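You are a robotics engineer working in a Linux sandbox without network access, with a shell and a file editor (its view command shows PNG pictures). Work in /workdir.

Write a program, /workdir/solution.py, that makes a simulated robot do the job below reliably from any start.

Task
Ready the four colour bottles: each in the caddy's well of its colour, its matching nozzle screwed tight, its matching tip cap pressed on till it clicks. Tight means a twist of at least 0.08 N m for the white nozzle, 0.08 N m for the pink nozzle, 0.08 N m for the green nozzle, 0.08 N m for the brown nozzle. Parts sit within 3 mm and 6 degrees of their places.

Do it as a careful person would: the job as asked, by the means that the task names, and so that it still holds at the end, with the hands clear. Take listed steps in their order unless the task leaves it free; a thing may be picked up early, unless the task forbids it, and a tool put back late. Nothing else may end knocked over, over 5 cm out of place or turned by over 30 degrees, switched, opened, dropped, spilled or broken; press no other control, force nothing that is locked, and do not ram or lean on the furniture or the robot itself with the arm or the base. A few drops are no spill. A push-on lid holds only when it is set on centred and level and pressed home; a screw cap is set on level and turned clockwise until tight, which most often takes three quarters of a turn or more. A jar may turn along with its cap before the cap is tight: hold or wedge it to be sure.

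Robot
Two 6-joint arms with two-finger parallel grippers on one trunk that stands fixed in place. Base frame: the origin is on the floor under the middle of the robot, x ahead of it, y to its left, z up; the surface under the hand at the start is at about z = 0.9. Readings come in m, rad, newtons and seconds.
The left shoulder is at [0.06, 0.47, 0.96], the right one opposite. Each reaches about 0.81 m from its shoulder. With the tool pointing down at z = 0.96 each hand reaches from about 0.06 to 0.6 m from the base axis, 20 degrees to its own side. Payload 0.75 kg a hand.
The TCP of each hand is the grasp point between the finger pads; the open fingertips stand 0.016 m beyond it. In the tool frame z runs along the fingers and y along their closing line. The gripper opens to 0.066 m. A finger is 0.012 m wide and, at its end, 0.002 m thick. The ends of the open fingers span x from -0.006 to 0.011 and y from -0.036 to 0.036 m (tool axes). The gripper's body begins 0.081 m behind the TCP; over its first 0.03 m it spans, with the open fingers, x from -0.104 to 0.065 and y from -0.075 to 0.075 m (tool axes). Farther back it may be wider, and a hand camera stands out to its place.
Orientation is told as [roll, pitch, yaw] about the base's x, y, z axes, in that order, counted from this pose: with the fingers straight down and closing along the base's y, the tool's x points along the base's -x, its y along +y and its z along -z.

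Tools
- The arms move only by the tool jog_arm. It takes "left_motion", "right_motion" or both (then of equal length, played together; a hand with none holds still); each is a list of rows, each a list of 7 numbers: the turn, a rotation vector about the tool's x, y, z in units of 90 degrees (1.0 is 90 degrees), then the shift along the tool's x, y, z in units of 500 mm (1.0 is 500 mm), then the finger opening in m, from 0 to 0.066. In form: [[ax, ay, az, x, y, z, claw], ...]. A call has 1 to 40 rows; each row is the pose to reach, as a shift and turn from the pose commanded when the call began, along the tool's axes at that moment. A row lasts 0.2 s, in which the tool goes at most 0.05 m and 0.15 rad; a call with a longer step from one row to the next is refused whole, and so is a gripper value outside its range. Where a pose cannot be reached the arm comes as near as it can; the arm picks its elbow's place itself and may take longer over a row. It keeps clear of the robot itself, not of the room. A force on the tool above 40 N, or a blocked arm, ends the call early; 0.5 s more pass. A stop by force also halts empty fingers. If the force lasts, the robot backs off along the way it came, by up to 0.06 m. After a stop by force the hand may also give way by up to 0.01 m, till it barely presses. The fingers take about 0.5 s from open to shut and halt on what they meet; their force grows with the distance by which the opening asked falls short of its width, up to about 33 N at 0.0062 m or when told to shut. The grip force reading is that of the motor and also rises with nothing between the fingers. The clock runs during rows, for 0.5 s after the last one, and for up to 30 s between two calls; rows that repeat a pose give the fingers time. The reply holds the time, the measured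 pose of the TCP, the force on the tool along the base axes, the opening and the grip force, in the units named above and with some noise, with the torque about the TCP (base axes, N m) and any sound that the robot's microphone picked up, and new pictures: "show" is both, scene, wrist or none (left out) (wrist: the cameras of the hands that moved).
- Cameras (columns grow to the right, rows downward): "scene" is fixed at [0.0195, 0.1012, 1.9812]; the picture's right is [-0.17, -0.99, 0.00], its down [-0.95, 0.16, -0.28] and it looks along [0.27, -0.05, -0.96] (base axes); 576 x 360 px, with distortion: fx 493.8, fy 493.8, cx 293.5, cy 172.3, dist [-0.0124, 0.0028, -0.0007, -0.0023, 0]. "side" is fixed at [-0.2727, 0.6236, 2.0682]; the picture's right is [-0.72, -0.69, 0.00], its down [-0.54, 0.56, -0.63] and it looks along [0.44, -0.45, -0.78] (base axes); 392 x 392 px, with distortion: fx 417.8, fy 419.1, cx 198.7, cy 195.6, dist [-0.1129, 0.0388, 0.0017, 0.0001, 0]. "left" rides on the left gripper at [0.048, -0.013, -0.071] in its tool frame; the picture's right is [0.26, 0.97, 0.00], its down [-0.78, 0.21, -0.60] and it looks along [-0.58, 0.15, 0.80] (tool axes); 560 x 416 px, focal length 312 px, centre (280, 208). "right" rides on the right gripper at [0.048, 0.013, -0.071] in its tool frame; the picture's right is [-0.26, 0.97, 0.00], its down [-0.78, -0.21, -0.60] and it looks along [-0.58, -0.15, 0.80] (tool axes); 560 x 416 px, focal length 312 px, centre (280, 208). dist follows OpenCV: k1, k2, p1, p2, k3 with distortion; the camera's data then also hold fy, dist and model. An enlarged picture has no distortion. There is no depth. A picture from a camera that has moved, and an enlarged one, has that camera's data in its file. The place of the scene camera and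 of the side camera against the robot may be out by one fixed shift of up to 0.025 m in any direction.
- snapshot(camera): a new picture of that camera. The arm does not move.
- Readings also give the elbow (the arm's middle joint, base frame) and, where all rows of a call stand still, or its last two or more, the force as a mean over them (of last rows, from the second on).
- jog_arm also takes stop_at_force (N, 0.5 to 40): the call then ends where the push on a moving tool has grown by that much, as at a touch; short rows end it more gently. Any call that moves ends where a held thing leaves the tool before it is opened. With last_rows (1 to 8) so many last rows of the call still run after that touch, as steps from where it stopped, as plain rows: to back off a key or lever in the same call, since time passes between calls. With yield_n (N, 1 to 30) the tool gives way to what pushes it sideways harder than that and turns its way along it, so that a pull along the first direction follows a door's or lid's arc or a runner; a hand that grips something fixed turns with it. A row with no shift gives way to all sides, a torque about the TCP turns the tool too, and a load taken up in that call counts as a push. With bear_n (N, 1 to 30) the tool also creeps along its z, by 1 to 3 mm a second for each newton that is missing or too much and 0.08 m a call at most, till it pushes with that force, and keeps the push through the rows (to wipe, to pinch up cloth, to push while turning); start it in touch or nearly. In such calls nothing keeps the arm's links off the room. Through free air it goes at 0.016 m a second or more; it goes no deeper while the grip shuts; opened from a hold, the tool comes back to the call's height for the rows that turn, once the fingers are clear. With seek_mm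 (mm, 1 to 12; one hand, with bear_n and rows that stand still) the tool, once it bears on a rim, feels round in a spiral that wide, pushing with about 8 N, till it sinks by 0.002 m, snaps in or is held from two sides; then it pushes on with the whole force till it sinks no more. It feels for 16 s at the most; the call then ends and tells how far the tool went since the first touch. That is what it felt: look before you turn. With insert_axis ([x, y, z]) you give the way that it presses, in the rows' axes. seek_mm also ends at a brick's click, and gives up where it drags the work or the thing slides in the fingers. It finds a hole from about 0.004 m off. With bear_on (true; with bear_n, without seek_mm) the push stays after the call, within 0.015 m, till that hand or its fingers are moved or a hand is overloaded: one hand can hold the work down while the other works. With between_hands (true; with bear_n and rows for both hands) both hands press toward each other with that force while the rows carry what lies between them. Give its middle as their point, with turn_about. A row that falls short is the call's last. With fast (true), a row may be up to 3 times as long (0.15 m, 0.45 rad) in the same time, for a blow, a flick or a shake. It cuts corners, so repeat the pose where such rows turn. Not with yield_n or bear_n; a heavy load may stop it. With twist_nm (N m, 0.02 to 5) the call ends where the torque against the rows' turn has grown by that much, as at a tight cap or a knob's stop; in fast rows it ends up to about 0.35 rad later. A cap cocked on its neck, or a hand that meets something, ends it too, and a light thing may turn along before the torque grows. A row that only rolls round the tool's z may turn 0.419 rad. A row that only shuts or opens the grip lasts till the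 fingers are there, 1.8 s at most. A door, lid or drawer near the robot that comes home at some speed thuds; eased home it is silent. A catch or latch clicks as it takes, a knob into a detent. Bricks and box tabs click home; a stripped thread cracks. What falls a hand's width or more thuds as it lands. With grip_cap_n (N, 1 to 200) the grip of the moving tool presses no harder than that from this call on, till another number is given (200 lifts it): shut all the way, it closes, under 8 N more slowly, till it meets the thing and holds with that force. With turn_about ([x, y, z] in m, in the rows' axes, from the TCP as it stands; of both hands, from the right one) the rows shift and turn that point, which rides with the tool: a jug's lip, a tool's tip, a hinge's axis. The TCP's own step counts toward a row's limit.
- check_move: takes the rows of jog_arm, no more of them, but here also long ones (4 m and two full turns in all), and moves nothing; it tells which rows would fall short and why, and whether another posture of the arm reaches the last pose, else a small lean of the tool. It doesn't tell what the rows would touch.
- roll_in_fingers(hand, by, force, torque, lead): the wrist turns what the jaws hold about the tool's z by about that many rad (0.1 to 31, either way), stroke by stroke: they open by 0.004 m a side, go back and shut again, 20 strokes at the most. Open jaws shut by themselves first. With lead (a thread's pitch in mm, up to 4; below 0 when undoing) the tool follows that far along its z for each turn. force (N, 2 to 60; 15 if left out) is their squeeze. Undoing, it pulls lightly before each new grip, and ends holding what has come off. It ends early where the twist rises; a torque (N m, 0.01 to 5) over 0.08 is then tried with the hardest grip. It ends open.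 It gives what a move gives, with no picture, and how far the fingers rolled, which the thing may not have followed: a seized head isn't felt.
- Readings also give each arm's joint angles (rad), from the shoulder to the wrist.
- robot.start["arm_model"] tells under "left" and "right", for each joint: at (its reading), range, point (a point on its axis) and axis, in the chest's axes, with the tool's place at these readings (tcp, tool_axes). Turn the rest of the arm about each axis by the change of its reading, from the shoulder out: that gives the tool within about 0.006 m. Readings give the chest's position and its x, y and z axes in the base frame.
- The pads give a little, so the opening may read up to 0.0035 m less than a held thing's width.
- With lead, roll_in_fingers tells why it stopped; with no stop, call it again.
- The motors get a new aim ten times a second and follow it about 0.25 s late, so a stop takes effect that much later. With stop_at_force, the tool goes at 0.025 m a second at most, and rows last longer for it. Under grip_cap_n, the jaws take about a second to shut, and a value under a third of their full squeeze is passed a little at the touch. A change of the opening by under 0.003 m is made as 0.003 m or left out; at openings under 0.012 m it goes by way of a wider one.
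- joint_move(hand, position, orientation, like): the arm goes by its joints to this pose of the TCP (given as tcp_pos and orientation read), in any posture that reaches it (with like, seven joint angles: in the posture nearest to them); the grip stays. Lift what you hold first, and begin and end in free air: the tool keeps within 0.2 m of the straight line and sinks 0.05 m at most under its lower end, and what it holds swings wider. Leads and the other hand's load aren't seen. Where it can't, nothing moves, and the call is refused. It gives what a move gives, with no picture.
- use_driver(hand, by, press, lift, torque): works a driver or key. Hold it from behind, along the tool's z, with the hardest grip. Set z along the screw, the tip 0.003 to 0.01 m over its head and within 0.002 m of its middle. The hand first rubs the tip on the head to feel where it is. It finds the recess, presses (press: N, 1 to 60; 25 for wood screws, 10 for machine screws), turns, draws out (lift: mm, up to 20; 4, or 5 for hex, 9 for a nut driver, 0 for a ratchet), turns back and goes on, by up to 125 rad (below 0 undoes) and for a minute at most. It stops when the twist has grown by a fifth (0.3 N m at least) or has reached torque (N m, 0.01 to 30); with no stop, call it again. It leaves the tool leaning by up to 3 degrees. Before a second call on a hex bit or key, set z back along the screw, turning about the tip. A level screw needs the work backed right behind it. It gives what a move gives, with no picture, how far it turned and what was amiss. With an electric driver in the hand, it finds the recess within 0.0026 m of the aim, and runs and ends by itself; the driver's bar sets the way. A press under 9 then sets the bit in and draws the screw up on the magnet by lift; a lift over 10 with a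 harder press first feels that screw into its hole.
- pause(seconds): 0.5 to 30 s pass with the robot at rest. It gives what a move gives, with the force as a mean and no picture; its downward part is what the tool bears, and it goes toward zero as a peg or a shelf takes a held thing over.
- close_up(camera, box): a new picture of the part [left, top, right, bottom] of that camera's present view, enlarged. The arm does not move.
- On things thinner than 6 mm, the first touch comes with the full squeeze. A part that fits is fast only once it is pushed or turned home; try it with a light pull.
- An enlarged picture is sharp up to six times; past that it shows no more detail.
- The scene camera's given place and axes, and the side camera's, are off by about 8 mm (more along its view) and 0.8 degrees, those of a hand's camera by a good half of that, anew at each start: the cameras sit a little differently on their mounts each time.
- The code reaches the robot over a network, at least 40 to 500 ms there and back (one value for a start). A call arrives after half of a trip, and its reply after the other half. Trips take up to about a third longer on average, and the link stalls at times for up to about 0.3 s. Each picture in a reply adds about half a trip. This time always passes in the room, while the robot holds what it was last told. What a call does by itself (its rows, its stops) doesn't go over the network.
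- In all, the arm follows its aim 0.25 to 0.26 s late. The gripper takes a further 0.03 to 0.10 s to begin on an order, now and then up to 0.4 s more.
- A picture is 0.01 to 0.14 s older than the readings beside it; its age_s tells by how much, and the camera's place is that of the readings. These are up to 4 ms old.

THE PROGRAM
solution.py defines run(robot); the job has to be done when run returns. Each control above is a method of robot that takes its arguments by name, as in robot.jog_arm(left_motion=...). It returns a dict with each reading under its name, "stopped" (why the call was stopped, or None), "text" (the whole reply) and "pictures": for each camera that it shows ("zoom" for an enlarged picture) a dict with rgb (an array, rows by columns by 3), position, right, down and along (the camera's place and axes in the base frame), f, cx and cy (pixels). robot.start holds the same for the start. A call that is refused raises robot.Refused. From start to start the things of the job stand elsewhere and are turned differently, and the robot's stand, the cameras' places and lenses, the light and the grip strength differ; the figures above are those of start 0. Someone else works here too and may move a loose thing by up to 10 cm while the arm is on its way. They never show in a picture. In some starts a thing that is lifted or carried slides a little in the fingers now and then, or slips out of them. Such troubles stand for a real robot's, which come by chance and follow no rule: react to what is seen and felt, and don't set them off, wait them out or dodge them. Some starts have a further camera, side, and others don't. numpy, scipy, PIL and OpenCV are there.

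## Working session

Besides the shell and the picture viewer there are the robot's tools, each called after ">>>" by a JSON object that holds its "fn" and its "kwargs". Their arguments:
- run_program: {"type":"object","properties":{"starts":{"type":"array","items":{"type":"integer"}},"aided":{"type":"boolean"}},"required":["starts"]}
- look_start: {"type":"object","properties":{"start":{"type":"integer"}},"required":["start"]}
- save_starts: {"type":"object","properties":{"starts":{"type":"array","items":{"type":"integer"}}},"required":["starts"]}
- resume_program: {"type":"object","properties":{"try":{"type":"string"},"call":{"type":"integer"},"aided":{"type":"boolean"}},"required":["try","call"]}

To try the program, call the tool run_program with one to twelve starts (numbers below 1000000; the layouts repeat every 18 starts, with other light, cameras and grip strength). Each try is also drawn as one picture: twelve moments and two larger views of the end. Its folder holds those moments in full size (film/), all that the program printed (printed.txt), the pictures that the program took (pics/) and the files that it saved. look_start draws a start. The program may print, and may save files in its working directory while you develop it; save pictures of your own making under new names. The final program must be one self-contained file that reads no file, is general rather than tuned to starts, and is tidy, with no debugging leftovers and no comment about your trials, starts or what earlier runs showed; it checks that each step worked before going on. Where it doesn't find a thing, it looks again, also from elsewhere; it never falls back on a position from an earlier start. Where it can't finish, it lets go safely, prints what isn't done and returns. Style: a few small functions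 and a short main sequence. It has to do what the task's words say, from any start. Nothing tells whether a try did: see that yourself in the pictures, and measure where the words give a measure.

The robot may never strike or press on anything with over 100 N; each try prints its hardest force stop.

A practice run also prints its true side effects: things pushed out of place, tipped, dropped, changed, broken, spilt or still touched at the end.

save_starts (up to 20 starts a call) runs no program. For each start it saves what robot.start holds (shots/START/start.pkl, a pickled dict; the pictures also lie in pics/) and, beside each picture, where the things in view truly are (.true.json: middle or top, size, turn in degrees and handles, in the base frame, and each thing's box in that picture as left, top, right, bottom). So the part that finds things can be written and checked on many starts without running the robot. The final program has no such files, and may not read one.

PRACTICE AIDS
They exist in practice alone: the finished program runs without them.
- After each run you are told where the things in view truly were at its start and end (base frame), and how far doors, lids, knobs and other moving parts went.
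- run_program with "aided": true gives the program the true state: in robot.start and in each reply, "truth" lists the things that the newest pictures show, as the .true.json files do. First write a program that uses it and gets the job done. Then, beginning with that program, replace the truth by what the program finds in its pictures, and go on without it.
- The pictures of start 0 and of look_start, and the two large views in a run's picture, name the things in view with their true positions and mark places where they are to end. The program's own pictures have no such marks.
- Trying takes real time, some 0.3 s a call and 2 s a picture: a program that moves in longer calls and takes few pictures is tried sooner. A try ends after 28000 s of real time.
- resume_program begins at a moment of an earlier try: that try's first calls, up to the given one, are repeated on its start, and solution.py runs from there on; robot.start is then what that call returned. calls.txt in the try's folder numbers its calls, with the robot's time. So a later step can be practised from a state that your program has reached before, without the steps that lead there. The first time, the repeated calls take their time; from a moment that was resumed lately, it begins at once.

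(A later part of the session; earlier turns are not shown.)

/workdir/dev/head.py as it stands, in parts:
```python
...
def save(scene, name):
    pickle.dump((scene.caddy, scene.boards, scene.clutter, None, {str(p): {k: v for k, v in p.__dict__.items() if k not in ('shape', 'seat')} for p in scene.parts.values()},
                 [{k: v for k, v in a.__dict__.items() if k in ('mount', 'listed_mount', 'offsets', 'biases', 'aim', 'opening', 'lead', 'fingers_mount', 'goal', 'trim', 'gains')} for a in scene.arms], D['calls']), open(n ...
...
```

View /workdir/runs/060_start143/film.png

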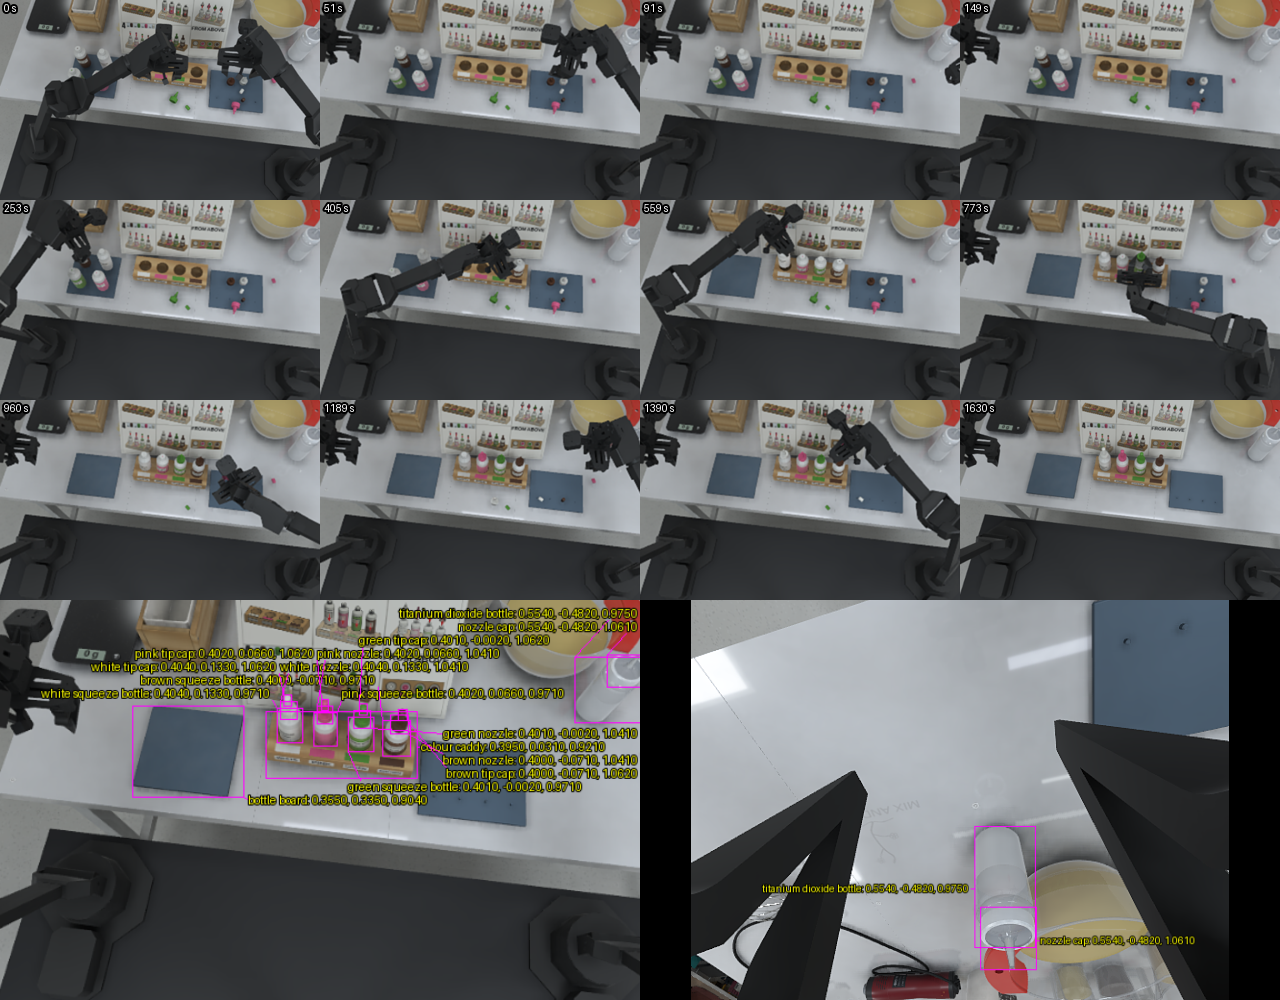

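```bash
cd /workdir && python3 - <<'E'
from PIL import Image, ImageDraw
names=['200_zoom','213_right','217_zoom','220_zoom','226_zoom','244_zoom']
ims=[Image.open(f'runs/060_start140/pics/{n}.png').convert('RGB').resize((420,312)) for n in names]
W=Image.new('RGB',(1260,624))
for k,(n,i) in enumerate(zip(names,ims)):
    ImageDraw.Draw(i).text((4,4),n,fill=(255,255,0)); W.paste(i,(420*(k%3),312*(k//3)))
W.save('/tmp/slip140.png')
E
```

```text
(no output)
```

View /tmp/slip140.png

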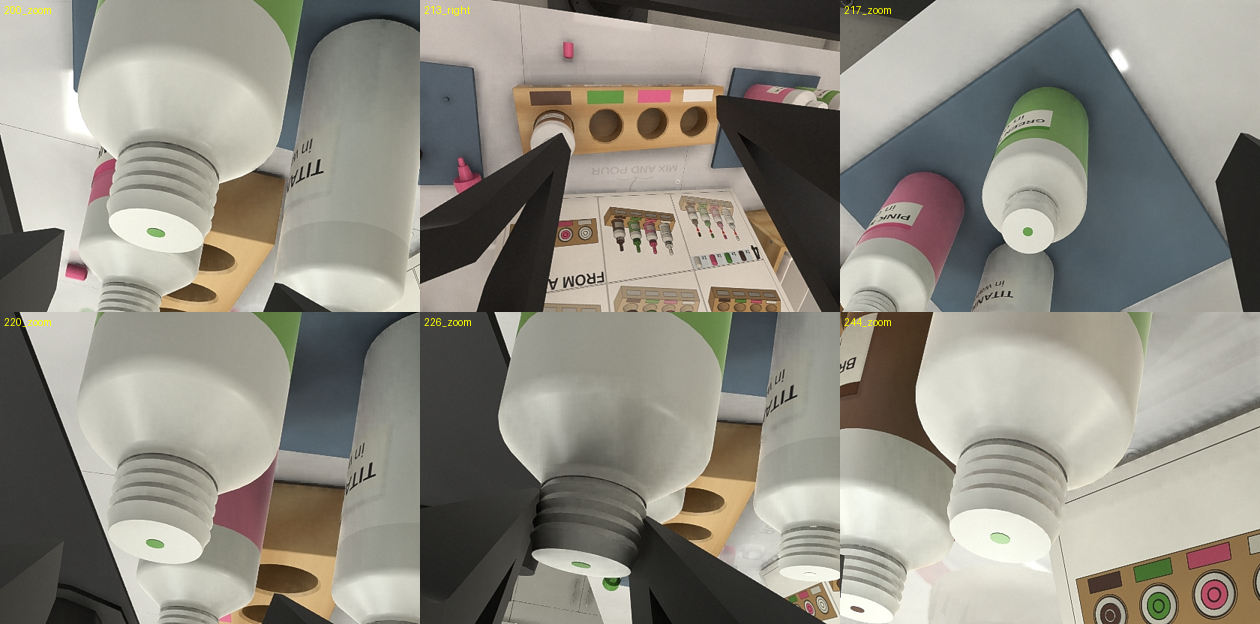

